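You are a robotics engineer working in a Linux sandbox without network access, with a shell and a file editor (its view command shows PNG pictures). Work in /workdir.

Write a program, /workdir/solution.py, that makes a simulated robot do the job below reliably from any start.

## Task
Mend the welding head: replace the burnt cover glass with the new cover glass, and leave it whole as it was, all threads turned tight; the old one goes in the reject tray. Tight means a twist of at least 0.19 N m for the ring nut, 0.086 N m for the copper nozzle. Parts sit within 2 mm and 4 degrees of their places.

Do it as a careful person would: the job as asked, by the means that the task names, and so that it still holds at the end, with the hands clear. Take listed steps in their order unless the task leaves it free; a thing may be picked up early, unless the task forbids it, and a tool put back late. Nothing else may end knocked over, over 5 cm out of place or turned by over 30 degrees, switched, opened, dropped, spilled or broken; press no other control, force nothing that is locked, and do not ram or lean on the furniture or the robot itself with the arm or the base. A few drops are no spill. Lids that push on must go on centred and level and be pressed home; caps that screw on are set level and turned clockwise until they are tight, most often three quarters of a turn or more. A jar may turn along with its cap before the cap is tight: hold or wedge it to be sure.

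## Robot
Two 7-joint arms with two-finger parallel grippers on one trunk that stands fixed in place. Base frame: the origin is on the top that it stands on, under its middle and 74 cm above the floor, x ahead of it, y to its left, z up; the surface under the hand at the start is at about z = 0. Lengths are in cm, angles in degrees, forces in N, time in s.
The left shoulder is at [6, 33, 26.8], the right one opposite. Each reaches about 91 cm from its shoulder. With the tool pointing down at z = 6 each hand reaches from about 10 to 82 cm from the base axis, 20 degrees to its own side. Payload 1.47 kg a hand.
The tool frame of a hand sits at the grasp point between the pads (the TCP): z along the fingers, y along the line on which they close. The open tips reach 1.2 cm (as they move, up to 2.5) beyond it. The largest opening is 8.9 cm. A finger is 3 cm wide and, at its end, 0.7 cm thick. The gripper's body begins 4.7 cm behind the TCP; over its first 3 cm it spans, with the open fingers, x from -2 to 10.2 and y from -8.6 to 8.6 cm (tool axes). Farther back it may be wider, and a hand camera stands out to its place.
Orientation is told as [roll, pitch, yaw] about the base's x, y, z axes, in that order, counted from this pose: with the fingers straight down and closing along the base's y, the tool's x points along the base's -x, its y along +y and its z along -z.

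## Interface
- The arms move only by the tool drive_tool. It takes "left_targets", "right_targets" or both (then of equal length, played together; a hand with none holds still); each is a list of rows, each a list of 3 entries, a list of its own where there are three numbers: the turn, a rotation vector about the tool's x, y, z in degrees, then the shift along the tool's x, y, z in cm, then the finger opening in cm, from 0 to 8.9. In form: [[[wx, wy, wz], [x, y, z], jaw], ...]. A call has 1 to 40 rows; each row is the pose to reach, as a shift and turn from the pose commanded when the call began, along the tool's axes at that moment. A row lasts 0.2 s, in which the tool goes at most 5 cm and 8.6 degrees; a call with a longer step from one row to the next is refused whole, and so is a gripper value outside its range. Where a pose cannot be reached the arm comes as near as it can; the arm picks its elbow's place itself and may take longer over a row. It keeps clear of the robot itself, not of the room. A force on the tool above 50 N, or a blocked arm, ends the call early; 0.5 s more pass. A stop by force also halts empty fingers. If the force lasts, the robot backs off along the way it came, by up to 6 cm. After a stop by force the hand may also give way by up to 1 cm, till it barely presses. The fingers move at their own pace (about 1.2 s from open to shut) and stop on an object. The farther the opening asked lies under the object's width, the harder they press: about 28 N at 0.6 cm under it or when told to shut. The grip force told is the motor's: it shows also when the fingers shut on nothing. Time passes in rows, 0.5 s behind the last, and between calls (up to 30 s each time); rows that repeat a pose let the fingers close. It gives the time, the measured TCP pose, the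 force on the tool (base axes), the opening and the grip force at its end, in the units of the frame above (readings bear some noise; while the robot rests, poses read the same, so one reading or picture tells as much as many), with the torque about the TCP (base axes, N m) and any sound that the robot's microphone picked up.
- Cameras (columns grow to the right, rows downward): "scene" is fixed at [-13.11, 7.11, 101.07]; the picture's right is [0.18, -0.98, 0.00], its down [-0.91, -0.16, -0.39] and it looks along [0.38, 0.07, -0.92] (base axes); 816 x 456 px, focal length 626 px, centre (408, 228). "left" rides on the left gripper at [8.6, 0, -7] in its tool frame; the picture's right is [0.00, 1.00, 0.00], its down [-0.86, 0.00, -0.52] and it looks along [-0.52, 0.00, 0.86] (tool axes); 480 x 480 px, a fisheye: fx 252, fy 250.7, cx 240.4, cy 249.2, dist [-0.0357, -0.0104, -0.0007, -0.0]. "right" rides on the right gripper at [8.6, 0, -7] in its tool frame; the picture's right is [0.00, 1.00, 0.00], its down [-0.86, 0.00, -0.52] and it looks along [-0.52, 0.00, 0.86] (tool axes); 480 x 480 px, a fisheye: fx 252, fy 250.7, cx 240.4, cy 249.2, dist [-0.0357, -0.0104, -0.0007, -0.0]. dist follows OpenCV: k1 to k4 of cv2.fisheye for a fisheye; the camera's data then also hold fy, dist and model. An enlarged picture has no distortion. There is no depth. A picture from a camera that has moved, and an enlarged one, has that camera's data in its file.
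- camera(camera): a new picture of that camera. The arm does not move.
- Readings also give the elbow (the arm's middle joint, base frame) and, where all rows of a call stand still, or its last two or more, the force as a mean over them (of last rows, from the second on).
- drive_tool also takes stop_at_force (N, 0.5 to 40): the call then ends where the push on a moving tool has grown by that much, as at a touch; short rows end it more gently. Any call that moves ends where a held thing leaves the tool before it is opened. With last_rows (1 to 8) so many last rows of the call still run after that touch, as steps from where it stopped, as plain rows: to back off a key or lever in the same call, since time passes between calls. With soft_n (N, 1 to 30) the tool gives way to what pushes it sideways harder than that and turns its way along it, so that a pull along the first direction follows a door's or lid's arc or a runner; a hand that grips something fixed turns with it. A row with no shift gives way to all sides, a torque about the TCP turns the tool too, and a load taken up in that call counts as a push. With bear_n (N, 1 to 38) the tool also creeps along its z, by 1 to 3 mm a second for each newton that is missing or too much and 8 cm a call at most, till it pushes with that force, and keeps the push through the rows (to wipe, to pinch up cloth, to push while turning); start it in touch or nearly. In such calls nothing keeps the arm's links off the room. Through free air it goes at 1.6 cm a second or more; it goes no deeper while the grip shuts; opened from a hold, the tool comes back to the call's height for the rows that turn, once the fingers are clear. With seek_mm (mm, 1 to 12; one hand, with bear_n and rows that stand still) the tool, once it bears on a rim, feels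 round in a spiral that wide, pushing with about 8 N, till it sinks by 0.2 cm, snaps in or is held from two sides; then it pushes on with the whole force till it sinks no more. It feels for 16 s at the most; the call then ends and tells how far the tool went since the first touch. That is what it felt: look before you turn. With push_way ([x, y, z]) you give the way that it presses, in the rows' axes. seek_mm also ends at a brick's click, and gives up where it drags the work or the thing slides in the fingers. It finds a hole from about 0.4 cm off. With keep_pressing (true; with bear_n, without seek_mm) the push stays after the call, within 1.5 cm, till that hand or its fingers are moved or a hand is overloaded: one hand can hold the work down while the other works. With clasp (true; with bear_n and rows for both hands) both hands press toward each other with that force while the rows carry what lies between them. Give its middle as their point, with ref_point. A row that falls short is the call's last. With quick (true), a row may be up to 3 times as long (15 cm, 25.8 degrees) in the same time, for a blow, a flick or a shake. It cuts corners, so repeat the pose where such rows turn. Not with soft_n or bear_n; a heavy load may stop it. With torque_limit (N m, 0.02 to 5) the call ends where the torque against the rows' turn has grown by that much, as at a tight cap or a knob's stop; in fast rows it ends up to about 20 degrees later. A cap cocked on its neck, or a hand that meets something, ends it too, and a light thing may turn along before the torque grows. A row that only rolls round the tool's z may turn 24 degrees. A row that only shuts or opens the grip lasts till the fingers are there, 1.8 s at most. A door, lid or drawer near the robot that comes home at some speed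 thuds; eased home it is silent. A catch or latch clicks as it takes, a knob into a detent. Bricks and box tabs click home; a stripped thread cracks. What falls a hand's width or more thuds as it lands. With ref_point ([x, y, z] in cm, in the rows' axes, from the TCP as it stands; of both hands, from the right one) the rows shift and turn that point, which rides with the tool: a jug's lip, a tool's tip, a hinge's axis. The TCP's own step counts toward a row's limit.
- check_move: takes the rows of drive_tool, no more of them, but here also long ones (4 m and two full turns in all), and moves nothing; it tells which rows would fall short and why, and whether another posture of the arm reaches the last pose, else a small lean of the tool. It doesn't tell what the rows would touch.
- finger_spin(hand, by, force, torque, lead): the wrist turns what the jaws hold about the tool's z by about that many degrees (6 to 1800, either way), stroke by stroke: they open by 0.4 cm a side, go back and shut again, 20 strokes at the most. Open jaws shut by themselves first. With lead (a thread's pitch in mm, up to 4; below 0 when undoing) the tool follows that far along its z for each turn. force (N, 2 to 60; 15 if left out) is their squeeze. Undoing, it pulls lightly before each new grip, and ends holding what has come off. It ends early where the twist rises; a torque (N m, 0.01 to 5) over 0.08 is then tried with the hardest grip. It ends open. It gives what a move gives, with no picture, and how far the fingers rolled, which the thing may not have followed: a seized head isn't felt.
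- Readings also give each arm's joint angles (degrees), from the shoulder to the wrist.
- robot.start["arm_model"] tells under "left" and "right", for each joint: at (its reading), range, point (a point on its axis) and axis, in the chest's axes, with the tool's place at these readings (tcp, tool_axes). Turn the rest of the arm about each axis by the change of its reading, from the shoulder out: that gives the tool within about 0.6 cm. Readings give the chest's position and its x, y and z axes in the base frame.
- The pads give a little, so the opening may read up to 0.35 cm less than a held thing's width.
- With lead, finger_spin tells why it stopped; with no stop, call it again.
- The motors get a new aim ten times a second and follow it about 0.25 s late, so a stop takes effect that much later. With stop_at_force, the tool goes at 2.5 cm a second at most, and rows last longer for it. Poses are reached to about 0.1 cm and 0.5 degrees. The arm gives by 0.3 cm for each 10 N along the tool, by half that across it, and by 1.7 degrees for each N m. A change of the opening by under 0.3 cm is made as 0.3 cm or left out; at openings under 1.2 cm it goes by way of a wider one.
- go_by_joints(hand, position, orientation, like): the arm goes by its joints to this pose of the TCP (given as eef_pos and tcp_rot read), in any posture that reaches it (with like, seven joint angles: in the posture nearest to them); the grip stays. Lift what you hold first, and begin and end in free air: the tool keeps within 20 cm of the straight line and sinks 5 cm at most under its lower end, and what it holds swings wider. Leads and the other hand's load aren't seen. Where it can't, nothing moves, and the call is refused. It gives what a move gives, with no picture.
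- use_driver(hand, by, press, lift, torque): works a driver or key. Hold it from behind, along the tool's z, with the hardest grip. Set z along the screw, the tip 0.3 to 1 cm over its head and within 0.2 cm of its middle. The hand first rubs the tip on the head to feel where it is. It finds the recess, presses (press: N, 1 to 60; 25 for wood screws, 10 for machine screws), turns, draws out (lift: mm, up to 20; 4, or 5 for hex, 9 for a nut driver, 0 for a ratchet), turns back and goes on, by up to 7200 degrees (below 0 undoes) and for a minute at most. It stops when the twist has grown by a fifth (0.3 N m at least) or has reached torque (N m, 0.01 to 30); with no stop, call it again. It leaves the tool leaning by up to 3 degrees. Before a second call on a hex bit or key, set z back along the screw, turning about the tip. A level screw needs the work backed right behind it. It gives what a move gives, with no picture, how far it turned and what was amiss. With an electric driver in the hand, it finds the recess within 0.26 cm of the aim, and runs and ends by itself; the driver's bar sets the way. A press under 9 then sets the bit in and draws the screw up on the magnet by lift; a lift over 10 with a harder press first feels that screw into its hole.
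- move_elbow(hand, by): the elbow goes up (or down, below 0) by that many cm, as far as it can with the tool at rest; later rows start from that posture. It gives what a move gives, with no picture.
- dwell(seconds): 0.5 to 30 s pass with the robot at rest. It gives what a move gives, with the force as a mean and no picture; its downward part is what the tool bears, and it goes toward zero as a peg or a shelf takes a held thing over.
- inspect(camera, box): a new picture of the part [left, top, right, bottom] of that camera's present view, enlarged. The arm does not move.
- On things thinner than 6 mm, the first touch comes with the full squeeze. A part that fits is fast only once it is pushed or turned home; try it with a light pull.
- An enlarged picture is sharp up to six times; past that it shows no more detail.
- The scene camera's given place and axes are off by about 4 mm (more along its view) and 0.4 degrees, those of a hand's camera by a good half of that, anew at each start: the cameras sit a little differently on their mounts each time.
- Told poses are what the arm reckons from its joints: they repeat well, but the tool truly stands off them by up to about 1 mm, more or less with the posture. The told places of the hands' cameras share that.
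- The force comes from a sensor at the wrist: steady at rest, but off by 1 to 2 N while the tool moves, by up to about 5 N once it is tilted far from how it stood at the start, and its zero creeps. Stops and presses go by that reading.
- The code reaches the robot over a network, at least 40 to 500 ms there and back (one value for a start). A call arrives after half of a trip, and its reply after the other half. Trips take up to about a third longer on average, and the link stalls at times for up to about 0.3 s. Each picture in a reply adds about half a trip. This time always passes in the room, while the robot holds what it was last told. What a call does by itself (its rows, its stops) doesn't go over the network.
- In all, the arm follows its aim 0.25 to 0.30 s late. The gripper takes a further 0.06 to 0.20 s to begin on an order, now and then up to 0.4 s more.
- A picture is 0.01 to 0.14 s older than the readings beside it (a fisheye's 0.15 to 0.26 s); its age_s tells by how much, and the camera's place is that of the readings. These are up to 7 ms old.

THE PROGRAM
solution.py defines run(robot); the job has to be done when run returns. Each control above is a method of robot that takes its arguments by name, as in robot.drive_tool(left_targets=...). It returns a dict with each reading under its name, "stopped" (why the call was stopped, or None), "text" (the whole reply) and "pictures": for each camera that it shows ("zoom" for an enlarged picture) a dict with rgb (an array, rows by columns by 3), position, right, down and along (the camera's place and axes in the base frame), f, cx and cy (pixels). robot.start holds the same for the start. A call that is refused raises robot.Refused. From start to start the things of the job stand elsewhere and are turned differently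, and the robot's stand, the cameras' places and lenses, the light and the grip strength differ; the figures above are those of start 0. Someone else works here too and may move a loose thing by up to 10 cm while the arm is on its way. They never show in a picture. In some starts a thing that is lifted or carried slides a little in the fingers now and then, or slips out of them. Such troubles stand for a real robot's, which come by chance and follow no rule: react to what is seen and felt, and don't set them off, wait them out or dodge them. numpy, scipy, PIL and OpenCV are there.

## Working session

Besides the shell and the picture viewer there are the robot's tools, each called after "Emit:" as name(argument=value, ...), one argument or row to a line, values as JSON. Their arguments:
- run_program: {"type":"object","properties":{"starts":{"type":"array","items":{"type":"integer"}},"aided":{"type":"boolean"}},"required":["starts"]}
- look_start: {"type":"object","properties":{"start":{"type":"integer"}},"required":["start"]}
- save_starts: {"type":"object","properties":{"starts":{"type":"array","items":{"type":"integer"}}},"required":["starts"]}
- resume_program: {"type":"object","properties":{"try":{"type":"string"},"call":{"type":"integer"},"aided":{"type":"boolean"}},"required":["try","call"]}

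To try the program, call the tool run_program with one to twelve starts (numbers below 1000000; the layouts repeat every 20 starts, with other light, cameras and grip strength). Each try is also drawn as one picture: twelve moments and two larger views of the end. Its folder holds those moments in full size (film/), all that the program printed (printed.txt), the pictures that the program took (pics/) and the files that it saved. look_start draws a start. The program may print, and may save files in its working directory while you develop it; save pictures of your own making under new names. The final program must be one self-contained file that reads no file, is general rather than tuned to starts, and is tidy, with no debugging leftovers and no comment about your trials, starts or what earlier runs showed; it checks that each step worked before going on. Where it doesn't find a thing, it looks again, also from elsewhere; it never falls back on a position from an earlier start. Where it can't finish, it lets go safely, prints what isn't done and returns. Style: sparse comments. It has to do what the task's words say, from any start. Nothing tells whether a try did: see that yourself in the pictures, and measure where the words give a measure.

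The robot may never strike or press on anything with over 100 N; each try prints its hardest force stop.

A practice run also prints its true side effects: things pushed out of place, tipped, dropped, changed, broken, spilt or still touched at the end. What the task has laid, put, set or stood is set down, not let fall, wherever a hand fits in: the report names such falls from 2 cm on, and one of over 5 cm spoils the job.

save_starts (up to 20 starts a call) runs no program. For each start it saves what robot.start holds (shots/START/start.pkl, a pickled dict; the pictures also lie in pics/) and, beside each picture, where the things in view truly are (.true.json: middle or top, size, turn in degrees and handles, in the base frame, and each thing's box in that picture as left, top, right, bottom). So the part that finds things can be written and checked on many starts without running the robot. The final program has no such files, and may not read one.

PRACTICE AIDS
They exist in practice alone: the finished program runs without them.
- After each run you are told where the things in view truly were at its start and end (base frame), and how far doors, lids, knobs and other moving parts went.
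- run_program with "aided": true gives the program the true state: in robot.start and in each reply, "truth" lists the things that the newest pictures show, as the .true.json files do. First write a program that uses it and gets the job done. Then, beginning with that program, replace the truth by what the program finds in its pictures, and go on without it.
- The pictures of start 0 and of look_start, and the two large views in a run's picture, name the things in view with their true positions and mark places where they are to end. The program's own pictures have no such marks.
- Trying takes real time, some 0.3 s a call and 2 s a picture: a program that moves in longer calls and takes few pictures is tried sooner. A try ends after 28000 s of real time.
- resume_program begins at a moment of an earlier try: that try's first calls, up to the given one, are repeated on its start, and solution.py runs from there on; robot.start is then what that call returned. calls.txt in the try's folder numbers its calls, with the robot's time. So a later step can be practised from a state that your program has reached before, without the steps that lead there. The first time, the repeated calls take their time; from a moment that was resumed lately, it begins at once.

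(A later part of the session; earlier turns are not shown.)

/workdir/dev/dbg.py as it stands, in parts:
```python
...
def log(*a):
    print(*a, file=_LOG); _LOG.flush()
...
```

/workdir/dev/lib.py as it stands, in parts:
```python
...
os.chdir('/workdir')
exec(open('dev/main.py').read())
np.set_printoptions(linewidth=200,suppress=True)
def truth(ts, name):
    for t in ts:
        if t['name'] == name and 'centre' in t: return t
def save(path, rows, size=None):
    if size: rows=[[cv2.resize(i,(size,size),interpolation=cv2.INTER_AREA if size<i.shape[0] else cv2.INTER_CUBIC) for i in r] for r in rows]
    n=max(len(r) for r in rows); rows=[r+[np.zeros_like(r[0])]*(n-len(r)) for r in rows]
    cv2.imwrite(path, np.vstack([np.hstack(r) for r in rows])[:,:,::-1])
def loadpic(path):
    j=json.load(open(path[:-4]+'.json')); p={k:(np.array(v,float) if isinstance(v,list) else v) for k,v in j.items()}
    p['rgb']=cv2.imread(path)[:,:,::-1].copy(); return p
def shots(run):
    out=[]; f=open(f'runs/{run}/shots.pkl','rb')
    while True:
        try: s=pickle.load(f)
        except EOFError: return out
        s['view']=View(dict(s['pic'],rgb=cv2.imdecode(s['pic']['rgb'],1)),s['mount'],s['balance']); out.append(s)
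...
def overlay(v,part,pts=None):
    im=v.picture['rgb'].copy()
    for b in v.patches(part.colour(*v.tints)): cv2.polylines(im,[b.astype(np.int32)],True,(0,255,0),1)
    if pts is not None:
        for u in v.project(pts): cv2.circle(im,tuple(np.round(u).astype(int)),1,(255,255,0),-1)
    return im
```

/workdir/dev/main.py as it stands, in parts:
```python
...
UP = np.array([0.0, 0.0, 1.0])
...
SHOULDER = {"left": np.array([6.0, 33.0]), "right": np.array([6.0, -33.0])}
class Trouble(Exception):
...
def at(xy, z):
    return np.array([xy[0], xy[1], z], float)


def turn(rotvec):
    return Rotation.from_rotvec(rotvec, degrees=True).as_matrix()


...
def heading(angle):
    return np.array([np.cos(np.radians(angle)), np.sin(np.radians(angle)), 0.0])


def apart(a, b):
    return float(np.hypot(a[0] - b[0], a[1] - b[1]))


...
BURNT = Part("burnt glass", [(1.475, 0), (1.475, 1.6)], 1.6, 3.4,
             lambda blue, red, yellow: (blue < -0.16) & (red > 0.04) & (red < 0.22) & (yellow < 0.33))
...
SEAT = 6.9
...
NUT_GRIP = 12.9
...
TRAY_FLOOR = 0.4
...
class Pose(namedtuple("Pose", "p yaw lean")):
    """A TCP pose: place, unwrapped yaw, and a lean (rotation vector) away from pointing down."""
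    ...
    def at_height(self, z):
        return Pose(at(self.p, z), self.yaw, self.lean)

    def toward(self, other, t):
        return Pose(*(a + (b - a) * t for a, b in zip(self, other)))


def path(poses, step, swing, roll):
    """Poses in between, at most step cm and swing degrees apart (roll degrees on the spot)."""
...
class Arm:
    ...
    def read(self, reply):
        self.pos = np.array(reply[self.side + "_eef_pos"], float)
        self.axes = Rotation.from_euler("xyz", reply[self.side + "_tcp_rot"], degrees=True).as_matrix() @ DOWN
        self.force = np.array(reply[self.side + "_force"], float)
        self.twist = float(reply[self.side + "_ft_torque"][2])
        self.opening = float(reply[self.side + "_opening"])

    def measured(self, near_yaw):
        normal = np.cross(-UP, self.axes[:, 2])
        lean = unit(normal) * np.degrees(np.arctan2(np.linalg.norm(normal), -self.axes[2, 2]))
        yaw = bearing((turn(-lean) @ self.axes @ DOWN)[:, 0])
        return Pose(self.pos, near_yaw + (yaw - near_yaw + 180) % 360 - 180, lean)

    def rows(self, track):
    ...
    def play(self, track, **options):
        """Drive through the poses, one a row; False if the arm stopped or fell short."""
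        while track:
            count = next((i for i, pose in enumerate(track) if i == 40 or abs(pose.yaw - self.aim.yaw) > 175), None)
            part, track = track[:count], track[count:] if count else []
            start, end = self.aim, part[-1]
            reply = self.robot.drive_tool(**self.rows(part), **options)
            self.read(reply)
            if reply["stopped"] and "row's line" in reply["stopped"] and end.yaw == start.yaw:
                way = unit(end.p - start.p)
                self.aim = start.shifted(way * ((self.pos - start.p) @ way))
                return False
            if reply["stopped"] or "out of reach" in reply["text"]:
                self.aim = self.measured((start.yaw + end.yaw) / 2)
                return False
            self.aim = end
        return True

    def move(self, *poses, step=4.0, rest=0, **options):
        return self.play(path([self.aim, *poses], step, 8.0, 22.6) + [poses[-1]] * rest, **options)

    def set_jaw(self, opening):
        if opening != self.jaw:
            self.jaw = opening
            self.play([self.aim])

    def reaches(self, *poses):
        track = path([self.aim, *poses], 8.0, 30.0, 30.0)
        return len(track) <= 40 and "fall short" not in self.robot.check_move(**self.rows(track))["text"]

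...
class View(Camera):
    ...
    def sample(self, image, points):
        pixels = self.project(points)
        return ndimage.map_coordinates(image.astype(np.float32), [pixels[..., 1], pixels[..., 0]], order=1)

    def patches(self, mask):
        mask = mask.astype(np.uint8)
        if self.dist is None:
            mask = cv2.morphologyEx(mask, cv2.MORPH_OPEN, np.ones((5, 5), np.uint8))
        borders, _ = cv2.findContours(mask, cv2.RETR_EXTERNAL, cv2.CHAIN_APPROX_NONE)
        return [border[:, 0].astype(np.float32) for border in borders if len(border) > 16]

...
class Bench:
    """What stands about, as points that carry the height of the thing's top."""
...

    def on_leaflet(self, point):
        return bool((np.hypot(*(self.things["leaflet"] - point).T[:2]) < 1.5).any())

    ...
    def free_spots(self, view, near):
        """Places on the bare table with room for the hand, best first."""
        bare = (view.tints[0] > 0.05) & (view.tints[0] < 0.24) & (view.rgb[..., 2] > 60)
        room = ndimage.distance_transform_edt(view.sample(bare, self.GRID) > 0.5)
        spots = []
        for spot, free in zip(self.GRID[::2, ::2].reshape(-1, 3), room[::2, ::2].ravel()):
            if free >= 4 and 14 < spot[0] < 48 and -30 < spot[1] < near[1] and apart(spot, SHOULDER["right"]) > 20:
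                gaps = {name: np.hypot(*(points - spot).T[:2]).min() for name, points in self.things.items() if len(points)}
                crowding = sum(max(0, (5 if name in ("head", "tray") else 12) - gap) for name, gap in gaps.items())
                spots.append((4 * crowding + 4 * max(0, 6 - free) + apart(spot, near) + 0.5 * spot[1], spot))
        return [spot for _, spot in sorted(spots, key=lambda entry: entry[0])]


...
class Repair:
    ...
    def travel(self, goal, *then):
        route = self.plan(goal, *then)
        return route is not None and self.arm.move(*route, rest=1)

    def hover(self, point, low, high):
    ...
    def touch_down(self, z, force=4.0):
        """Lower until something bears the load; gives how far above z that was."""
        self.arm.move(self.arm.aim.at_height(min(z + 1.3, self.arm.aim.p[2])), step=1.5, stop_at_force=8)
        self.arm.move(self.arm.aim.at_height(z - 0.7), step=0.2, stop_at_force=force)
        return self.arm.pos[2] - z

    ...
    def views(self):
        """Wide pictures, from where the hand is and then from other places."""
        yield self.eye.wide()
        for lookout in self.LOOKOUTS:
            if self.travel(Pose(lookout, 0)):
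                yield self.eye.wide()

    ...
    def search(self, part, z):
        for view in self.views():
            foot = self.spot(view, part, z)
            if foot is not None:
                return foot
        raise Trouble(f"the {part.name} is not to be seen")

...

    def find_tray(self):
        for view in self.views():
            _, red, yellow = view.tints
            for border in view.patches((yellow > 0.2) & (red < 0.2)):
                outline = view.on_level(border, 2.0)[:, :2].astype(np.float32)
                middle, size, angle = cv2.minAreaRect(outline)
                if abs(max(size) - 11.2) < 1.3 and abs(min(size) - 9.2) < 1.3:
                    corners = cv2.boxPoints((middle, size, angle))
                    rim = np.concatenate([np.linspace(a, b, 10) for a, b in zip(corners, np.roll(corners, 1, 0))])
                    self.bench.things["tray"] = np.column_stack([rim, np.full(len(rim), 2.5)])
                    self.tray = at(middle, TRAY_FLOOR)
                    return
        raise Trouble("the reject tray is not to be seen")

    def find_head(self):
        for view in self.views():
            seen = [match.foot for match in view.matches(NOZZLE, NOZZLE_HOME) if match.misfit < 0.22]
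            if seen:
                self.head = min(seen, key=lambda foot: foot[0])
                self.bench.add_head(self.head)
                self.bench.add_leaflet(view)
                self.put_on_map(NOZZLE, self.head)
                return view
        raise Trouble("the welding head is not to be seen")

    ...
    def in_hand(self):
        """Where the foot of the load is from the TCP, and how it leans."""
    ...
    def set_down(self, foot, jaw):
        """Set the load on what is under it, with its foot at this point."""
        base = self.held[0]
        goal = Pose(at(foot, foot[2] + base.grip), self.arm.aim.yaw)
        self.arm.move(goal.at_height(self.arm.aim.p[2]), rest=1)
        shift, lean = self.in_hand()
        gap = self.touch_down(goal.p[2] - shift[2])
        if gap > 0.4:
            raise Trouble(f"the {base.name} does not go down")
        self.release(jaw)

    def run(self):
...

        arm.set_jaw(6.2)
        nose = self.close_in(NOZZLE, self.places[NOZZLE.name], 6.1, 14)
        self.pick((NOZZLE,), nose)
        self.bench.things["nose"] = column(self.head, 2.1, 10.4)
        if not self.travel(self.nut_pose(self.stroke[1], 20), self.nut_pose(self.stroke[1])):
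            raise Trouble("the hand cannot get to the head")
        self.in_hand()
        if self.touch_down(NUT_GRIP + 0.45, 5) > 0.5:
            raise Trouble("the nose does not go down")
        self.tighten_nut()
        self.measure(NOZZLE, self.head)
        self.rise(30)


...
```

```bash
cd /workdir && python3 - <<'EOF'
s=open('dev/main.py').read()
def rep(a,b):
    global s
    assert s.count(a)==1,(a,s.count(a)); s=s.replace(a,b)
rep("""            self.aim = end
        return True
""","""            seen = self.measured(end.yaw)
            self.aim = seen if abs(seen.yaw - end.yaw) > 1.2 else end
        return True
""")
rep("""    def set_jaw(self, opening):
""","""    def true_up(self, goal):
        \"\"\"Rows count from the robot's own aim, which can drift from ours: correct for that in free air.\"\"\"
        for _ in range(2):
            seen = self.measured(goal.yaw)
            if apart(seen.p, goal.p) > 0.1 or abs(seen.p[2] - goal.p[2]) > 0.15 or abs(seen.yaw - goal.yaw) > 0.7 \\
                    or np.linalg.norm(seen.lean - goal.lean) > 0.6:
                self.aim = self.aim.toward(seen, 0.8)
                self.move(goal, rest=1)

    def seek(self, width):
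        \"\"\"Feel round for the hole that the load bears beside, and push it in.\"\"\"
        self.read(self.robot.drive_tool(**self.rows([self.aim] * 2), bear_n=10, seek_mm=width))
        self.aim = self.measured(self.aim.yaw)

    def set_jaw(self, opening):
""")
rep("""        return route is not None and self.arm.move(*route, rest=1)
""","""        if route is None or not self.arm.move(*route, rest=1):
            return False
        self.arm.true_up(goal)
        return True
""")
rep("""        self.arm.move(goal.at_height(self.arm.aim.p[2]), rest=1)
        shift, lean = self.in_hand()
        gap = self.touch_down(goal.p[2] - shift[2])
""","""        self.arm.move(goal.at_height(self.arm.aim.p[2]), rest=1)
        shift, lean = self.in_hand()
        gap = self.touch_down(goal.p[2] - shift[2])
        if gap > 0.3 and foot[2] in (1.6, SEAT):
            self.arm.seek(3)
            gap = self.arm.pos[2] - goal.p[2] + shift[2]
""")
rep("""        if self.touch_down(NUT_GRIP + 0.45, 5) > 0.5:
""","""        if self.touch_down(NUT_GRIP + 0.45, 5) > 0.5:
            self.arm.seek(3)
        if self.arm.pos[2] > NUT_GRIP + 0.95:
""")
a=s.index("    def find_tray(self):"); b=s.index("    def find_head(self):")
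s=s[:a]+'''    def find_tray(self):
        for view in self.views():
            middle = self.bench.add_tray(view)
            if middle is not None:
                self.tray = at(middle, TRAY_FLOOR)
                return
        raise Trouble("the reject tray is not to be seen")

'''+s[b:]
rep('''    def on_leaflet(self, point):
''','''    def add_tray(self, view):
        """Fit the tray's rectangle over yellow and off the bare table; gives its middle."""
        grid = np.stack(np.meshgrid(np.arange(-10.0, 65, 0.4), np.arange(-45.0, 50, 0.4), [2.0], indexing="ij"), -1)[:, :, 0]
        score = view.sample((view.tints[2] > 0.2) & (view.tints[1] < 0.2), grid) - view.sample(view.bare(), grid)
        around = np.stack(np.meshgrid(*[np.linspace(-7.2, 7.2, 37)] * 2, [0.0], indexing="ij"), -1)[:, :, 0]
        fits = []
        for angle in range(0, 180, 6):
            inside = (abs(around @ turn(UP * angle)) <= (5.6, 4.6, 0)).all(-1)
            cover = cv2.filter2D(score, -1, inside / inside.sum())
            fits.append((cover.max(), angle, tuple(grid.reshape(-1, 3)[cover.argmax()])))
        cover, angle, middle = max(fits)
        if cover < 0.55:
            return None
        corners = np.array([(5.6, 4.6, 0.5), (-5.6, 4.6, 0.5), (-5.6, -4.6, 0.5), (5.6, -4.6, 0.5)]) @ turn(-UP * angle) + middle
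        self.things["tray"] = np.concatenate([np.linspace(a, b, 10) for a, b in zip(corners, np.roll(corners, 1, 0))])
        return middle

    def on_leaflet(self, point):
''')
rep('''        bare = (view.tints[0] > 0.05) & (view.tints[0] < 0.24) & (view.rgb[..., 2] > 60)
        room = ndimage.distance_transform_edt(view.sample(bare, self.GRID) > 0.5)
''','''        room = ndimage.distance_transform_edt(view.sample(view.bare(), self.GRID) > 0.5)
''')
rep('''    def patches(self, mask):
''','''    def bare(self):
        return (self.tints[0] > 0.05) & (self.tints[0] < 0.24) & (self.rgb[..., 2] > 60)

    def patches(self, mask):
''')
open('dev/main.py','w').write(s)
EOF
cat > dev/t8.py <<'EOF'
exec(open('/workdir/dev/lib.py').read())
for run in sorted(glob.glob('runs/01[3-6]_*')):
    first=loadpic(run+'/pics/000_right.png'); palm=np.median(first['rgb'][430:460,180:300].reshape(-1,3),axis=0)+1
    T=json.load(open(f"shots/{run.split('start')[1]}/pics/000_right.true.json")); T=T if isinstance(T,list) else T.get('things')
    out=[]
    for f in sorted(glob.glob(run+'/pics/*_right.png'))[1:]:
        p=loadpic(f); v=View(p,np.zeros(6),(palm[1]/palm).astype(np.float32)); b=Bench(); t0=time.time(); m=b.add_tray(v)
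        out.append((f[-13:-10],round(p['position'][2]),None if m is None else np.round(m[:2],1).tolist()))
    print(run, (truth(T,'reject tray') or {}).get('centre'), out[-5:], round(time.time()-t0,2))
EOF
python3 dev/t8.py
```

```text
runs/013_start1 [33.3, -10.7, 1.3] [('004', 46, [32.8, -11.0]), ('023', 17, None)] 0.1
runs/013_start13 [31.9, -1.4, 1.3] [('004', 42, [31.6, -1.4]), ('023', 17, [30.8, -1.8])] 0.1
runs/013_start14 None [('004', 49, [12.8, 0.2]), ('023', 17, [12.4, 0.2])] 0.1
runs/013_start18 [27.8, -10.0, 1.3] [('004', 47, [28.0, -10.2]), ('025', 17, [28.4, -11.4])] 0.1
runs/013_start2 [21.6, 7.5, 1.3] [('004', 43, [21.6, 7.0]), ('024', 17, [21.6, 6.2])] 0.1
runs/013_start3 None [('004', 50, [13.6, 3.8]), ('023', 17, None)] 0.1
runs/013_start5 [26.4, -18.7, 1.3] [('004', 49, [26.4, -18.6]), ('024', 17, [26.4, -18.6])] 0.1
runs/013_start7 [40.9, -13.4, 1.3] [('004', 44, [41.2, -13.4]), ('023', 17, [41.2, -13.8])] 0.1
runs/014_start1 [33.3, -10.7, 1.3] [('004', 46, [32.8, -11.0]), ('005', 46, [33.2, -11.0]), ('006', 46, [33.2, -11.0])] 0.1
runs/014_start14 None [('004', 49, [12.8, 0.2]), ('005', 49, [12.8, 0.2]), ('006', 49, [12.8, 0.2])] 0.1
runs/014_start18 [27.8, -10.0, 1.3] [('004', 47, [28.0, -10.2]), ('005', 47, [28.0, -10.2]), ('006', 47, [28.0, -10.2])] 0.1
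runs/014_start2 [21.6, 7.5, 1.3] [('004', 43, [21.6, 7.0]), ('005', 43, [21.6, 7.0]), ('006', 43, [21.6, 7.0])] 0.1
runs/015_start14 None [('005', 49, [12.8, 0.2]), ('006', 49, [12.8, 0.2]), ('007', 49, [12.8, 0.2])] 0.1
runs/015_start2 [21.6, 7.5, 1.3] [('005', 43, [21.6, 7.0]), ('006', 43, [21.6, 7.0]), ('007', 43, [21.6, 7.0])] 0.1
runs/016_start14 None [('005', 49, [12.8, 0.2]), ('006', 49, [12.8, 0.2]), ('007', 49, [12.8, 0.2])] 0.1
runs/016_start18 [27.8, -10.0, 1.3] [('005', 47, [28.0, -10.2]), ('006', 47, [28.0, -10.2]), ('007', 47, [28.0, -10.2]), ('149', 21, [28.0, -10.2]), ('153', 43, [28.0, -10.2])] 0.1
runs/016_start2 [21.6, 7.5, 1.3] [('005', 43, [21.6, 7.0]), ('006', 43, [21.6, 7.0]), ('008', 43, [21.6, 7.0]), ('124', 21, [21.6, 7.0]), ('127', 43, [21.6, 7.0])] 0.1
runs/016_start3 None [('006', 50, [13.6, 3.8]), ('007', 50, [13.6, 3.8]), ('008', 50, [13.6, 3.8]), ('123', 21, [14.0, 3.0]), ('126', 43, [13.6, 3.8])] 0.1
```

```bash
cd /workdir && cat dev/main.py dev/dbg.py > solution.py
```

```text
(no output)
```

Emit:
run_program(
  starts=[20,21,24,25,26,27,28,29,30,31,32,34],
  aided=true,
)

```text
start 20: the program ran to its end; ended at 278 s after 180 calls; force stops 0; side effects: none; picture: runs/020_start20/film.png
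truly, at the start (base frame, cm): new cover glass middle [27.6, -2.0, 0.8], turned -42.0 degrees; nose cone middle [22.0, 20.0, 11.4], turned -90.0 degrees; spatter shield middle [22.0, 20.0, 13.9], turned -90.0 degrees; ring nut middle [22.0, 20.0, 9.0], turned -90.0 degrees; copper nozzle middle [22.0, 20.0, 15.8], turned -90.0 degrees; reject tray top [16.8, -1.2, 0.4], turned -73.0 degrees; leaflet middle [44.4, 20.9, 13.3], turned -82.0 degrees; bench bin middle [53.0, 62.0, 4.3], turned -90.0 degrees
truly, at the end (base frame, cm): new cover glass middle [22.0, 20.0, 7.7], turned -43.0 degrees; nose cone middle [21.9, 20.0, 11.4], turned -90.0 degrees; spatter shield middle [21.9, 20.0, 13.9], turned -90.0 degrees; ring nut middle [22.0, 20.0, 9.0], turned -121.0 degrees; copper nozzle middle [21.9, 20.0, 15.8], turned -90.0 degrees; burnt cover glass middle [16.7, -1.3, 1.2], turned -45.0 degrees; reject tray top [16.9, -1.1, 0.4], turned -73.0 degrees; leaflet middle [44.4, 20.9, 13.3], turned -82.0 degrees; reject tray middle [16.9, -1.1, 1.3], turned -73.0 degrees
t 277.5 calls 180

start 21: the program ran to its end; ended at 250 s after 207 calls; force stops 0; side effects: none; picture: runs/020_start21/film.png
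truly, at the start (base frame, cm): new cover glass middle [17.8, -18.8, 0.8], turned 64.0 degrees; nose cone middle [27.0, 10.0, 11.4], turned -90.0 degrees; spatter shield middle [27.0, 10.0, 13.9], turned -90.0 degrees; ring nut middle [27.0, 10.0, 9.0], turned -90.0 degrees; copper nozzle middle [27.0, 10.0, 15.8], turned -90.0 degrees; reject tray top [33.3, -10.7, 0.4], turned -154.0 degrees; leaflet middle [53.9, 11.2, 13.3], turned -97.0 degrees; reject tray middle [33.3, -10.7, 1.3], turned -154.0 degrees
truly, at the end (base frame, cm): new cover glass middle [27.0, 10.0, 7.7], turned 64.0 degrees; nose cone middle [27.1, 10.0, 11.4], turned -76.0 degrees; spatter shield middle [27.0, 10.0, 13.9], turned -76.0 degrees; ring nut middle [27.0, 10.0, 9.0], turned -104.0 degrees; copper nozzle middle [27.0, 10.0, 15.8], turned -76.0 degrees; burnt cover glass middle [33.2, -10.5, 1.2], turned -90.0 degrees; reject tray top [33.3, -10.6, 0.4], turned -154.0 degrees; leaflet middle [53.9, 11.2, 13.3], turned -97.0 degrees; reject tray middle [33.3, -10.6, 1.3], turned -154.0 degrees
t 250.1 calls 207

start 24: the program ran to its end; ended at 279 s after 177 calls; force stops 0; side effects: none; picture: runs/020_start24/film.png
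truly, at the start (base frame, cm): new cover glass middle [18.9, 13.5, 0.8], turned -150.0 degrees; nose cone middle [27.0, 25.0, 11.4], turned -90.0 degrees; spatter shield middle [27.0, 25.0, 13.9], turned -90.0 degrees; ring nut middle [27.0, 25.0, 9.0], turned -90.0 degrees; copper nozzle middle [27.0, 25.0, 15.8], turned -90.0 degrees; reject tray top [24.5, -0.7, 0.4], turned -75.0 degrees; leaflet middle [54.4, 28.8, 13.3], turned -94.0 degrees; reject tray middle [24.5, -0.7, 1.3], turned -75.0 degrees
truly, at the end (base frame, cm): new cover glass middle [27.0, 25.0, 7.7], turned -150.0 degrees; nose cone middle [26.9, 25.0, 11.4], turned -91.0 degrees; spatter shield middle [26.9, 25.0, 13.9], turned -91.0 degrees; ring nut middle [27.0, 25.0, 9.0], turned -118.0 degrees; copper nozzle middle [26.9, 25.0, 15.8], turned -91.0 degrees; burnt cover glass middle [24.4, -1.0, 1.2], turned -91.0 degrees; reject tray top [24.5, -0.7, 0.4], turned -75.0 degrees; leaflet middle [54.4, 28.8, 13.3], turned -94.0 degrees; reject tray middle [24.5, -0.7, 1.3], turned -75.0 degrees
t 278.6 calls 177

start 25: the program ran to its end; ended at 235 s after 177 calls; force stops 0; side effects: none; picture: runs/020_start25/film.png
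truly, at the start (base frame, cm): new cover glass middle [24.7, -6.4, 0.8], turned 96.0 degrees; nose cone middle [27.0, 10.0, 11.4], turned -90.0 degrees; spatter shield middle [27.0, 10.0, 13.9], turned -90.0 degrees; ring nut middle [27.0, 10.0, 9.0], turned -90.0 degrees; copper nozzle middle [27.0, 10.0, 15.8], turned -90.0 degrees; reject tray top [26.4, -18.7, 0.4], turned -56.0 degrees; leaflet middle [52.1, 14.0, 13.3], turned -74.0 degrees; reject tray middle [26.4, -18.7, 1.3], turned -56.0 degrees
truly, at the end (base frame, cm): new cover glass middle [27.0, 10.0, 7.7], turned 98.0 degrees; nose cone middle [27.0, 10.0, 11.4], turned -92.0 degrees; spatter shield middle [27.0, 10.0, 13.9], turned -92.0 degrees; ring nut middle [27.0, 10.0, 9.0], turned -118.0 degrees; copper nozzle middle [27.0, 10.0, 15.8], turned -92.0 degrees; burnt cover glass middle [26.4, -18.6, 1.2], turned -90.0 degrees; reject tray top [26.4, -18.6, 0.4], turned -56.0 degrees; leaflet middle [52.1, 14.0, 13.3], turned -74.0 degrees; reject tray middle [26.4, -18.6, 1.3], turned -56.0 degrees
t 235.4 calls 177

start 26: the program ran to its end; ended at 25 s after 25 calls; force stops 0; side effects: none; picture: runs/020_start26/film.png
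truly, at the start (base frame, cm): new cover glass middle [32.1, -13.7, 0.8], turned -53.0 degrees; nose cone middle [27.0, 10.0, 11.4], turned -90.0 degrees; spatter shield middle [27.0, 10.0, 13.9], turned -90.0 degrees; ring nut middle [27.0, 10.0, 9.0], turned -90.0 degrees; copper nozzle middle [27.0, 10.0, 15.8], turned -90.0 degrees; reject tray top [17.9, -12.1, 0.4], turned -80.0 degrees; leaflet middle [51.9, 5.0, 13.3], turned -100.0 degrees; reject tray middle [17.9, -12.1, 1.3], turned -80.0 degrees
truly, at the end (base frame, cm): new cover glass middle [32.1, -13.7, 0.8], turned -53.0 degrees; nose cone middle [27.0, 10.0, 11.4], turned -90.0 degrees; spatter shield middle [27.0, 10.0, 13.9], turned -90.0 degrees; ring nut middle [27.0, 10.0, 9.0], turned -90.0 degrees; copper nozzle middle [27.0, 10.0, 15.8], turned -90.0 degrees; reject tray top [17.9, -12.1, 0.4], turned -80.0 degrees; reject tray middle [17.9, -12.1, 1.3], turned -80.0 degrees; leaflet middle [51.9, 5.0, 13.3], turned -100.0 degrees
Not done: the nozzle cannot be made out
t 24.9 calls 25

start 27: the program ran to its end; ended at 243 s after 178 calls; force stops 0; side effects: none; picture: runs/020_start27/film.png
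truly, at the start (base frame, cm): new cover glass middle [39.8, 0.4, 0.8], turned 147.0 degrees; nose cone middle [32.0, 20.0, 11.4], turned -90.0 degrees; spatter shield middle [32.0, 20.0, 13.9], turned -90.0 degrees; ring nut middle [32.0, 20.0, 9.0], turned -90.0 degrees; copper nozzle middle [32.0, 20.0, 15.8], turned -90.0 degrees; reject tray top [40.9, -13.4, 0.4], turned -86.0 degrees; reject tray middle [40.9, -13.4, 1.3], turned -86.0 degrees
truly, at the end (base frame, cm): new cover glass middle [32.0, 20.0, 7.7], turned 151.0 degrees; nose cone middle [32.0, 20.0, 11.4], turned -91.0 degrees; spatter shield middle [32.0, 20.0, 13.9], turned -91.0 degrees; ring nut middle [32.0, 20.0, 9.0], turned -118.0 degrees; copper nozzle middle [32.0, 20.0, 15.8], turned -91.0 degrees; burnt cover glass middle [40.8, -13.4, 1.2], turned -90.0 degrees; reject tray top [40.9, -13.4, 0.4], turned -86.0 degrees; leaflet middle [62.2, 27.5, 13.3], turned -87.0 degrees
t 242.7 calls 178

start 28: the program ran to its end; ended at 248 s after 176 calls; force stops 0; side effects: none; picture: runs/020_start28/film.png
truly, at the start (base frame, cm): new cover glass middle [19.5, 7.0, 0.8], turned 64.0 degrees; nose cone middle [27.0, 25.0, 11.4], turned -90.0 degrees; spatter shield middle [27.0, 25.0, 13.9], turned -90.0 degrees; ring nut middle [27.0, 25.0, 9.0], turned -90.0 degrees; copper nozzle middle [27.0, 25.0, 15.8], turned -90.0 degrees; reject tray top [30.7, 2.8, 0.4], turned -36.0 degrees; bench bin middle [58.0, 67.0, 4.3], turned -90.0 degrees; reject tray middle [30.7, 2.8, 1.3], turned -36.0 degrees; leaflet middle [52.9, 18.0, 13.3], turned -99.0 degrees
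truly, at the end (base frame, cm): new cover glass middle [27.0, 25.0, 7.7], turned 64.0 degrees; nose cone middle [27.1, 25.0, 11.4], turned -75.0 degrees; spatter shield middle [27.1, 25.0, 13.9], turned -75.0 degrees; ring nut middle [27.0, 25.0, 9.0], turned -104.0 degrees; copper nozzle middle [27.1, 25.0, 15.8], turned -75.0 degrees; burnt cover glass middle [30.8, 2.7, 1.2], turned -60.0 degrees; reject tray top [30.8, 2.8, 0.4], turned -36.0 degrees; leaflet middle [52.9, 18.0, 13.3], turned -99.0 degrees; reject tray middle [30.8, 2.8, 1.3], turned -36.0 degrees
t 248.1 calls 176

start 29: the program ran to its end; ended at 279 s after 179 calls; force stops 0; side effects: none; picture: runs/020_start29/film.png
truly, at the start (base frame, cm): new cover glass middle [33.6, -9.4, 0.8], turned 35.0 degrees; nose cone middle [27.0, 10.0, 11.4], turned -90.0 degrees; spatter shield middle [27.0, 10.0, 13.9], turned -90.0 degrees; ring nut middle [27.0, 10.0, 9.0], turned -90.0 degrees; copper nozzle middle [27.0, 10.0, 15.8], turned -90.0 degrees; reject tray top [17.1, -13.3, 0.4], turned -123.0 degrees; leaflet middle [53.3, -2.3, 13.3], turned -86.0 degrees
truly, at the end (base frame, cm): new cover glass middle [27.0, 10.0, 7.7], turned 35.0 degrees; nose cone middle [27.1, 10.0, 11.4], turned -136.0 degrees; spatter shield middle [27.1, 10.0, 13.9], turned -136.0 degrees; ring nut middle [27.0, 10.0, 9.0], turned -164.0 degrees; copper nozzle middle [27.1, 10.0, 15.8], turned -136.0 degrees; burnt cover glass middle [17.1, -13.4, 1.2], turned -90.0 degrees; reject tray top [17.1, -13.3, 0.4], turned -123.0 degrees; leaflet middle [53.3, -2.3, 13.3], turned -86.0 degrees; reject tray middle [17.1, -13.3, 1.3], turned -123.0 degrees
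t 278.5 calls 179

start 30: the program ran to its end; ended at 127 s after 146 calls; force stops 0; side effects: head burnt is still touched; picture: runs/020_start30/film.png
truly, at the start (base frame, cm): new cover glass middle [29.9, -11.0, 0.8], turned -23.0 degrees; nose cone middle [22.0, 10.0, 11.4], turned -90.0 degrees; spatter shield middle [22.0, 10.0, 13.9], turned -90.0 degrees; ring nut middle [22.0, 10.0, 9.0], turned -90.0 degrees; copper nozzle middle [22.0, 10.0, 15.8], turned -90.0 degrees; reject tray top [13.7, -17.8, 0.4], turned -72.0 degrees; leaflet middle [48.5, 17.2, 13.3], turned -103.0 degrees; reject tray middle [13.7, -17.8, 1.3], turned -72.0 degrees; bench bin middle [53.0, 52.0, 4.3], turned -90.0 degrees
truly, at the end (base frame, cm): new cover glass middle [29.9, -11.0, 0.8], turned -23.0 degrees; gas ring middle [29.9, -10.9, 1.8], turned -90.0 degrees; seal ring middle [29.9, -10.9, 2.8], turned -90.0 degrees; nose cone middle [19.1, -3.9, 3.8], turned -61.0 degrees; spatter shield middle [19.1, -3.9, 6.3], turned -61.0 degrees; ring nut middle [19.1, -3.8, 2.3], turned -94.0 degrees; copper nozzle middle [19.1, -3.9, 8.1], turned -61.0 degrees; burnt cover glass middle [22.0, 10.0, 12.4], turned -90.0 degrees; reject tray top [13.7, -17.8, 0.4], turned -72.0 degrees; leaflet middle [48.5, 17.2, 13.3], turned -103.0 degrees; reject tray middle [13.7, -17.8, 1.3], turned -72.0 degrees
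Not done: the hand cannot get to [ 14. -18.]
t 121.9 calls 146

start 31: the program ran to its end; ended at 276 s after 178 calls; force stops 0; side effects: none; picture: runs/020_start31/film.png
truly, at the start (base frame, cm): new cover glass middle [29.4, -2.0, 0.8], turned 177.0 degrees; nose cone middle [27.0, 10.0, 11.4], turned -90.0 degrees; spatter shield middle [27.0, 10.0, 13.9], turned -90.0 degrees; ring nut middle [27.0, 10.0, 9.0], turned -90.0 degrees; copper nozzle middle [27.0, 10.0, 15.8], turned -90.0 degrees; reject tray top [17.9, -12.7, 0.4], turned 73.0 degrees; leaflet middle [51.3, 10.5, 13.3], turned -102.0 degrees
truly, at the end (base frame, cm): new cover glass middle [27.0, 10.0, 7.7], turned -138.0 degrees; nose cone middle [27.0, 10.0, 11.4], turned -89.0 degrees; spatter shield middle [27.0, 10.0, 13.9], turned -89.0 degrees; ring nut middle [27.0, 10.0, 9.0], turned -119.0 degrees; copper nozzle middle [27.0, 10.0, 15.8], turned -89.0 degrees; burnt cover glass middle [18.1, -12.6, 1.2], turned -96.0 degrees; reject tray top [17.9, -12.7, 0.4], turned 73.0 degrees; leaflet middle [51.3, 10.5, 13.3], turned -102.0 degrees; reject tray middle [17.9, -12.7, 1.3], turned 73.0 degrees
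t 276.1 calls 178

start 32: the program ran to its end; ended at 234 s after 176 calls; force stops 0; side effects: none; picture: runs/020_start32/film.png
truly, at the start (base frame, cm): new cover glass middle [17.3, 15.8, 0.8], turned -164.0 degrees; nose cone middle [27.0, 25.0, 11.4], turned -90.0 degrees; spatter shield middle [27.0, 25.0, 13.9], turned -90.0 degrees; ring nut middle [27.0, 25.0, 9.0], turned -90.0 degrees; copper nozzle middle [27.0, 25.0, 15.8], turned -90.0 degrees; reject tray top [29.9, 3.6, 0.4], turned 62.0 degrees; reject tray middle [29.9, 3.6, 1.3], turned 62.0 degrees; leaflet middle [52.8, 21.3, 13.3], turned -79.0 degrees
truly, at the end (base frame, cm): new cover glass middle [17.2, 15.6, 0.8], turned -165.0 degrees; nose cone middle [27.0, 25.0, 11.4], turned -90.0 degrees; spatter shield middle [27.0, 25.0, 13.9], turned -90.0 degrees; ring nut middle [27.0, 25.0, 9.0], turned -119.0 degrees; copper nozzle middle [27.0, 25.0, 15.7], turned -90.0 degrees; burnt cover glass middle [30.0, 3.5, 1.2], turned -90.0 degrees; reject tray top [29.9, 3.6, 0.4], turned 62.0 degrees; leaflet middle [52.8, 21.3, 13.3], turned -79.0 degrees; reject tray middle [29.9, 3.6, 1.3], turned 62.0 degrees
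t 234.3 calls 176

start 34: the program ran to its end; ended at 171 s after 124 calls; force stops 0; side effects: head burnt is still touched; picture: runs/020_start34/film.png
truly, at the start (base frame, cm): new cover glass middle [4.6, 10.3, 0.8], turned 76.0 degrees; nose cone middle [12.0, 20.0, 11.4], turned -90.0 degrees; spatter shield middle [12.0, 20.0, 13.9], turned -90.0 degrees; ring nut middle [12.0, 20.0, 9.0], turned -90.0 degrees; copper nozzle middle [12.0, 20.0, 15.8], turned -90.0 degrees; reject tray top [12.6, 0.5, 0.4], turned -90.0 degrees; leaflet middle [38.3, 17.9, 13.3], turned -94.0 degrees; reject tray middle [12.6, 0.5, 1.3], turned -90.0 degrees
truly, at the end (base frame, cm): new cover glass middle [4.6, 10.3, 0.8], turned 76.0 degrees; gas ring middle [4.6, 10.3, 1.8], turned 164.0 degrees; seal ring middle [4.6, 10.4, 2.8], turned 164.0 degrees; nose cone middle [17.1, -11.9, 3.8], turned 95.0 degrees; spatter shield middle [17.1, -11.9, 6.3], turned 95.0 degrees; ring nut middle [17.1, -12.0, 2.3], turned 122.0 degrees; copper nozzle middle [17.1, -11.9, 8.1], turned 95.0 degrees; burnt cover glass middle [12.4, 0.6, 11.4], turned 74.0 degrees; reject tray top [12.6, 0.5, 0.4], turned -90.0 degrees; reject tray middle [12.6, 0.5, 1.3], turned -90.0 degrees; leaflet middle [38.3, 17.9, 13.3], turned -94.0 degrees
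Not done: the burnt glass is not in the fingers
t 170.6 calls 124
```

```bash
cd /workdir; L(){ grep -v "matches\|> measure\|inspect\|\* spatter\|\* copper\|\* reject" runs/$1/log.txt | cut -c1-${2:-150}; }; L 020_start32 | awk '/> pick \(\(new glass/{f=1} f{print; n++} n>32{exit}'; echo; grep -v "\* " runs/020_start26/log.txt | cut -c1-200 | tail -42; echo; L 020_start30 220 | tail -8
```

```text
> pick ((new glass, gas ring, seal ring), [17.06 15.67  0.  ])
    [112] t=137.2 n=3 p=[17.08, 15.71, 6.92] rpy=[0.0, 0.0, 0.1] F=[0.2, 0.1, 0.3] T=0.0 o=4.2 g=0.0 
    [113] t=139.2 n=7 p=[17.06, 15.69, 3.4] rpy=[0.0, 0.0, 0.1] F=[0.2, -0.1, 0.3] T=0.01 o=4.2 g=0.1 
    [114] t=141.0 n=1 p=[17.06, 15.7, 3.4] rpy=[0.0, 0.0, 0.1] F=[0.2, 0.3, 0.3] T=0.01 o=2.95 g=16.6 
        * new cover glass [17.2, 15.7, 0.8] tilt 0 yaw -164.0
        * gas ring [17.2, 15.7, 1.8] tilt 0 yaw -92.0
        * seal ring [17.2, 15.7, 2.8] tilt 0 yaw -91.0
    [115] t=142.4 n=4 p=[17.06, 15.74, 10.03] rpy=[0.0, 0.1, 0.1] F=[0.2, -0.1, -0.3] T=-0.01 o=2.95 g=16.5 
        * new cover glass [17.2, 15.6, 0.8] tilt 0 yaw -165.0
        * gas ring [17.2, 15.8, 8.4] tilt 0 yaw -92.0
        * seal ring [17.2, 15.8, 9.4] tilt 0 yaw -91.0
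> hover ([26.97 24.88 14.3 ], 10.32, 13.50)
    [117] t=144.8 n=8 p=[27.03, 24.93, 13.45] rpy=[0.0, 0.1, 0.1] F=[0.0, -0.1, -0.6] T=0.01 o=2.95 g=15.9 
        * gas ring [27.2, 24.9, 11.9] tilt 0 yaw -92.0
        * seal ring [27.2, 24.9, 12.8] tilt 0 yaw -91.0
> set_down ([26.97 24.88  6.9 ], 4.20)
    [118] t=145.8 n=2 p=[27.02, 24.93, 13.49] rpy=[0.0, 0.1, 0.1] F=[0.0, -0.2, -0.2] T=0.01 o=2.95 g=16.2 
        * seal ring [27.2, 24.9, 12.9] tilt 0 yaw -91.0
> in_hand ()
        * gas ring [27.2, 25.0, 11.9] tilt 0 yaw -92.0
< measure  = (view, Match([27.15 24.92 12.58], lean [0.9 1.3], misfit 0.022))
< in_hand  = ([ 0.13 -0.01 -0.09], [0.85 1.31 0.  ])
> touch_down (10.41)
    [120] t=147.3 n=2 p=[27.01, 24.92, 11.72] rpy=[0.0, 0.0, 0.1] F=[0.3, -0.1, -0.2] T=0.0 o=2.95 g=16.4 
        * gas ring [27.2, 24.9, 10.1] tilt 0 yaw -92.0
        * seal ring [27.2, 24.9, 11.1] tilt 0 yaw -91.0
    [121] t=150.2 n=10 p=[26.98, 24.97, 10.05] rpy=[0.0, 0.1, 0.1] F=[0.2, -0.1, 0.8] T=0.0 o=2.95 g=16.5 stopped in row 10 (right hand): the force on
        * gas ring [27.1, 25.0, 8.5] tilt 0 yaw -92.0
        * seal ring [27.2, 25.0, 9.4] tilt 0 yaw -91.0
< touch_down  = -0.36
    [122] t=151.6 n=1 p=[26.98, 24.97, 10.04] rpy=[0.0, 0.1, 0.1] F=[0.1, -0.1, 0.4] T=0.01 o=4.2 g=0.1 
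        * gas ring [27.0, 25.0, 7.7] tilt 0 yaw -92.0
        * seal ring [27.0, 25.0, 8.7] tilt 0 yaw -94.0

    [4] camera 
      matches nose (Match([27.27  9.65 14.3 ], lean [0. 0.], misfit 0.026), Match([27.27  9.65 14.3 ], lean [0. 0.], misfit 0.070), Match([18.65 -5.73 14.3 ], lean [0. 0.], misfit 0.155))
< find_head  = view
> search (new glass, 0)
    [5] camera 
      matches new glass (Match([ 32.41 -14.21   0.  ], lean [0. 0.], misfit 0.054), Match([ 32.34 -14.23   0.  ], lean [0. 0.], misfit 0.154), Match([ 32.48 -14.26   0.  ], lean [0. 0.], misfit 0.187)
< spot (view, new glass, 0) = [ 32.41 -14.21   0.  ]
< search  = [ 32.41 -14.21   0.  ]
> find_tray ()
    [6] camera 
    [7] t=14.7 n=1 p=[24.97, 0.01, 34.42] rpy=[-0.1, -0.1, 0.1] F=[0.0, -0.2, -0.1] T=0.0 o=5.8 g=0.1 
> sight_head ()
    [9] t=16.4 n=5 p=[19.16, -8.2, 27.0] rpy=[0.0, -0.1, -30.0] F=[-0.1, -0.1, -0.2] T=0.0 o=5.8 g=0.1 
> measure (nose, [18.65 -5.73 14.3 ])
    [10] inspect 
      matches nose (Match([15.96 -7.04 14.3 ], lean [0. 0.], misfit 0.957))
< measure  = (view, None)
    [12] t=17.8 n=3 p=[19.11, -8.27, 21.46] rpy=[-0.1, -0.1, -29.9] F=[0.0, -0.1, -0.4] T=0.0 o=5.8 g=0.0 
> measure (nose, [18.65 -5.73 14.3 ])
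    [13] inspect 
      matches nose (Match([15.63 -6.65 14.3 ], lean [0. 0.], misfit 0.413))
< measure  = (view, None)
    [15] t=19.6 n=5 p=[19.1, -8.23, 21.54] rpy=[0.1, 0.0, 54.9] F=[-0.2, 0.1, -0.2] T=0.0 o=5.8 g=0.1 
> measure (nose, [18.65 -5.73 14.3 ])
    [16] inspect 
      matches nose ()
< measure  = (view, None)
    [18] t=20.9 n=3 p=[19.12, -8.26, 27.04] rpy=[0.1, 0.0, 54.8] F=[-0.1, 0.0, -0.1] T=0.0 o=5.8 g=0.1 
> measure (nose, [18.65 -5.73 14.3 ])
    [19] inspect 
      matches nose ()
< measure  = (view, None)
    [21] t=23.1 n=7 p=[19.14, -8.21, 24.02] rpy=[-0.1, 0.1, 9.8] F=[-0.2, 0.2, -0.1] T=0.0 o=5.8 g=0.0 
> measure (nose, [18.65 -5.73 14.3 ])
    [22] inspect 
      matches nose (Match([16.59 -8.78 14.3 ], lean [0. 0.], misfit 0.695))
< measure  = (view, None)
    [24] t=24.9 n=5 p=[19.16, -8.19, 24.0] rpy=[0.1, 0.0, -70.2] F=[0.0, -0.2, 0.0] T=0.0 o=5.8 g=0.0 
> measure (nose, [18.65 -5.73 14.3 ])
    [25] inspect 
      matches nose (Match([17.31 -5.39 14.3 ], lean [0. 0.], misfit 2.259))
< measure  = (view, None)

    [139] check: right hand would fall short: row 9 (row 9: joint 2, 4 at its end (1 is at the shoulder); short by 1.1 cm and 0.0 degrees; another posture of the arm r
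    [140] check: right hand would fall short: row 14 (row 14: joint 2, 4 at its end (1 is at the shoulder); short by 1.1 cm and 0.0 degrees; another posture of the arm
    [141] check: right hand would fall short: row 15 (row 15: joint 2, 4 at its end (1 is at the shoulder); short by 1.1 cm and 0.0 degrees; another posture of the arm
    [142] check: right hand would fall short: row 14 (row 14: joint 2, 4 at its end (1 is at the shoulder); short by 1.1 cm and 0.0 degrees; another posture of the arm
    [143] check: right hand would fall short: row 8 (row 8: joint 2, 4 at its end (1 is at the shoulder); short by 1.1 cm and 0.0 degrees; another posture of the arm r
    [144] check: right hand would fall short: row 13 (row 13: joint 2, 4 at its end (1 is at the shoulder); short by 1.1 cm and 0.0 degrees; another posture of the arm
    [145] check: right hand would fall short: row 14 (row 14: joint 2, 4 at its end (1 is at the shoulder); short by 1.1 cm and 0.0 degrees; another posture of the arm
    [146] check: right hand would fall short: row 13 (row 13: joint 2, 4 at its end (1 is at the shoulder); short by 1.1 cm and 0.0 degrees; another posture of the arm
```

```bash
cd /workdir && cat > dev/slides.py <<'EOF'
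import re,sys,glob,numpy as np
# TCP-to-part height while held
for f in sorted(glob.glob(f'/workdir/runs/{sys.argv[1]}_*/log.txt')):
    p=None; hist={}; g=0
    for l in open(f):
        m=re.search(r'p=\[([^\]]*)\].* o=([\d.]+) g=([\d.]+)',l)
        if m: p=np.array(eval(m.group(1))); g=float(m.group(3)); continue
        m=re.search(r'\* (new cover|burnt cover|gas|ring nut)\D*\[([^\]]*)\] tilt (\d+)',l)
        if m and p is not None and g>5:
            c=np.array(eval(m.group(2)))
            if np.hypot(*(c-p)[:2])<1.5 and p[2]-c[2]<6 and (m.group(1)!='ring nut' or p[2]>15 or p[2]<12.2): hist.setdefault(m.group(1)[:4],[]).append((round(float(p[2]-c[2]),1),int(m.group(3))))
    txt=open(f).read()
    print(f.split('/')[3],{k:(min(a for a,_ in v),max(a for a,_ in v),max(t for _,t in v)) for k,v in hist.items()},'gaps',re.findall(r'< touch_down  = (\S+)',txt),'g',max(map(float,re.findall(r' g=([\d.]+)',txt))))
EOF
python3 dev/slides.py 020; grep -v "\* " runs/020_start34/log.txt | tail -5 | cut -c1-200; grep "check:" runs/020_start30/log.txt | tail -1
```

```text
020_start20 {'ring': (3.9, 4.0, 0), 'gas': (1.4, 2.5, 1), 'new ': (2.4, 3.4, 0), 'burn': (2.5, 2.6, 1)} gaps ['0.03', '-0.13', '-0.14', '0.45', '-0.02'] g 22.6
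020_start21 {'ring': (3.8, 4.0, 0), 'gas': (1.5, 2.5, 0), 'burn': (2.6, 2.6, 1), 'new ': (2.5, 2.6, 0)} gaps ['0.05', '-0.13', '-0.16', '0.62', '-0.04'] g 28.1
020_start24 {'ring': (3.8, 4.0, 0), 'gas': (1.6, 6.0, 0), 'new ': (2.6, 3.4, 0), 'burn': (2.6, 2.6, 1)} gaps ['0.05', '-0.15', '-0.15', '0.56', '-0.04'] g 22.6
020_start25 {'ring': (3.8, 3.9, 0), 'gas': (1.6, 2.5, 0), 'new ': (2.6, 3.4, 0), 'burn': (2.6, 2.6, 1)} gaps ['-0.02', '-0.22', '-0.17', '0.48', '-0.07'] g 18.9
020_start26 {} gaps [] g 0.1
020_start27 {'ring': (3.8, 4.0, 0), 'gas': (1.4, 6.0, 0), 'new ': (2.4, 3.4, 0), 'burn': (2.5, 2.6, 1)} gaps ['0.03', '-0.10', '-0.21', '0.41', '-0.04'] g 22.4
020_start28 {'ring': (3.8, 3.9, 0), 'gas': (1.7, 6.0, 0), 'new ': (2.7, 3.4, 0), 'burn': (2.6, 2.7, 2)} gaps ['0.05', '-0.12', '-0.21', '-0.11', '-0.07'] g 17.3
020_start29 {'ring': (3.8, 4.0, 0), 'gas': (1.6, 6.0, 0), 'new ': (2.6, 3.4, 0), 'burn': (2.7, 2.7, 2)} gaps ['0.14', '-0.08', '-0.06', '0.53', '-0.07'] g 22.9
020_start30 {'ring': (3.9, 4.0, 0), 'gas': (2.4, 2.5, 0), 'burn': (2.6, 2.6, 1)} gaps ['0.00', '-0.15'] g 22.8
020_start31 {'ring': (3.8, 4.0, 1), 'gas': (1.6, 2.4, 0), 'new ': (2.6, 3.3, 0), 'burn': (2.6, 2.6, 1)} gaps ['-0.03', '-0.17', '-0.18', '-0.15', '0.00'] g 22.6
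020_start32 {'ring': (3.8, 4.0, 1), 'gas': (1.5, 2.4, 0), 'burn': (2.6, 2.7, 2), 'new ': (2.6, 2.6, 0)} gaps ['0.06', '-0.11', '-0.25', '-0.36', '-0.08'] g 22.6
020_start34 {'ring': (3.9, 4.0, 0), 'gas': (2.4, 2.5, 0), 'burn': (2.6, 2.7, 0)} gaps ['-0.04', '-0.14'] g 27.8
> in_hand ()
> measure (burnt glass, [12.38  0.62 10.61], (0.10, 0.10, 0.60, 3, 3))
    [124] inspect 
      matches burnt glass (Match([12.63  0.62 11.25], lean [0.4 6.5], misfit 0.136))
< measure  = (view, None)
    [146] check: right hand would fall short: row 13 (row 13: joint 2, 4 at its end (1 is at the shoulder); short by 1.1 cm and 0.0 degrees; another posture of the arm
```

```bash
cd /workdir && cat > dev/t9.py <<'EOF'
exec(open('/workdir/dev/lib.py').read())
rows=[]
for run in ['020_start20','020_start21','020_start27','020_start34','020_start32','020_start29']:
    S=[s for s in shots(run) if s['part']=='burnt glass']
    rows.append([overlay(s['view'],BURNT) for s in S])
rows=[rows[i]+[np.zeros_like(rows[i][0])]*(3-len(rows[i]))+rows[i+1] for i in (0,2,4)]
save('dev/o.png',rows,256)
EOF
python3 dev/t9.py
```

```text
(no output)
```

View /workdir/dev/o.png

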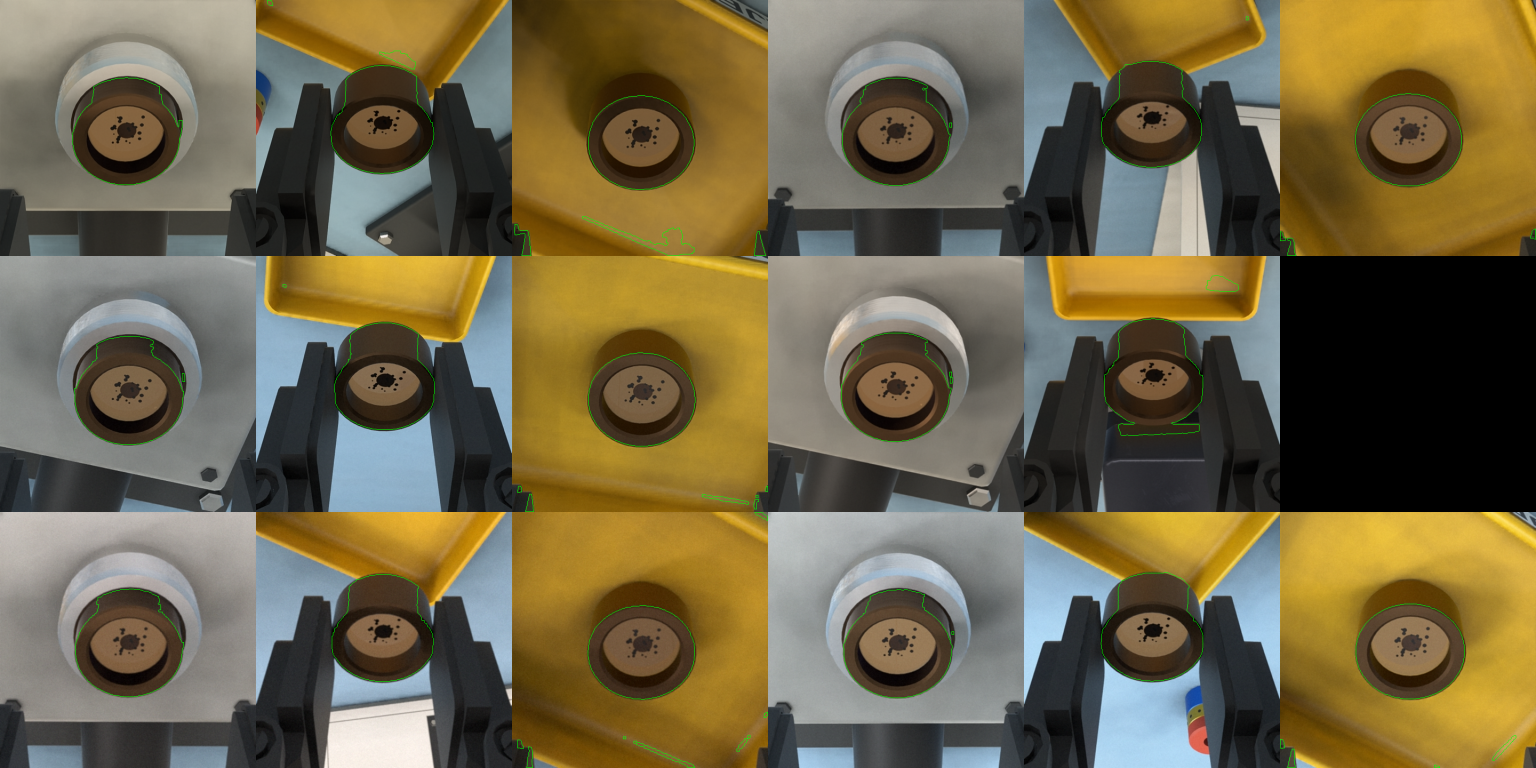

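```bash
cd /workdir && cat > dev/x1.py <<'EOF'

def run(robot):
    arm=Arm(robot,'right')
    S=at(SHOULDER['right'],0)
    arm.move(Pose([22,-8,20],0))
    t=robot.check_move(**arm.rows(path([arm.aim,Pose([13.7,-17.8,14],-30),Pose([13.7,-17.8,3.8],-30)],8,30,30)))['text']; print([l for l in t.split('\n') if 'short' in l])
    for b in (20,60,95):
      for z in (20,14,10,3.4):
        out=[]
        for yaw in (-180,-120,-60):
          for lean in (0,8):
            best=None
            for r in range(22,9,-1):
                goal=Pose(S+r*heading(b)+UP*z,yaw,heading(b+90)*lean)
                if not arm.reaches(Pose(S+25*heading(b)+UP*z,yaw),goal): break
                best=r
            out.append(best)
        print(b,z,out)
EOF
cat dev/main.py dev/x1.py > solution.py
```

```text
(no output)
```

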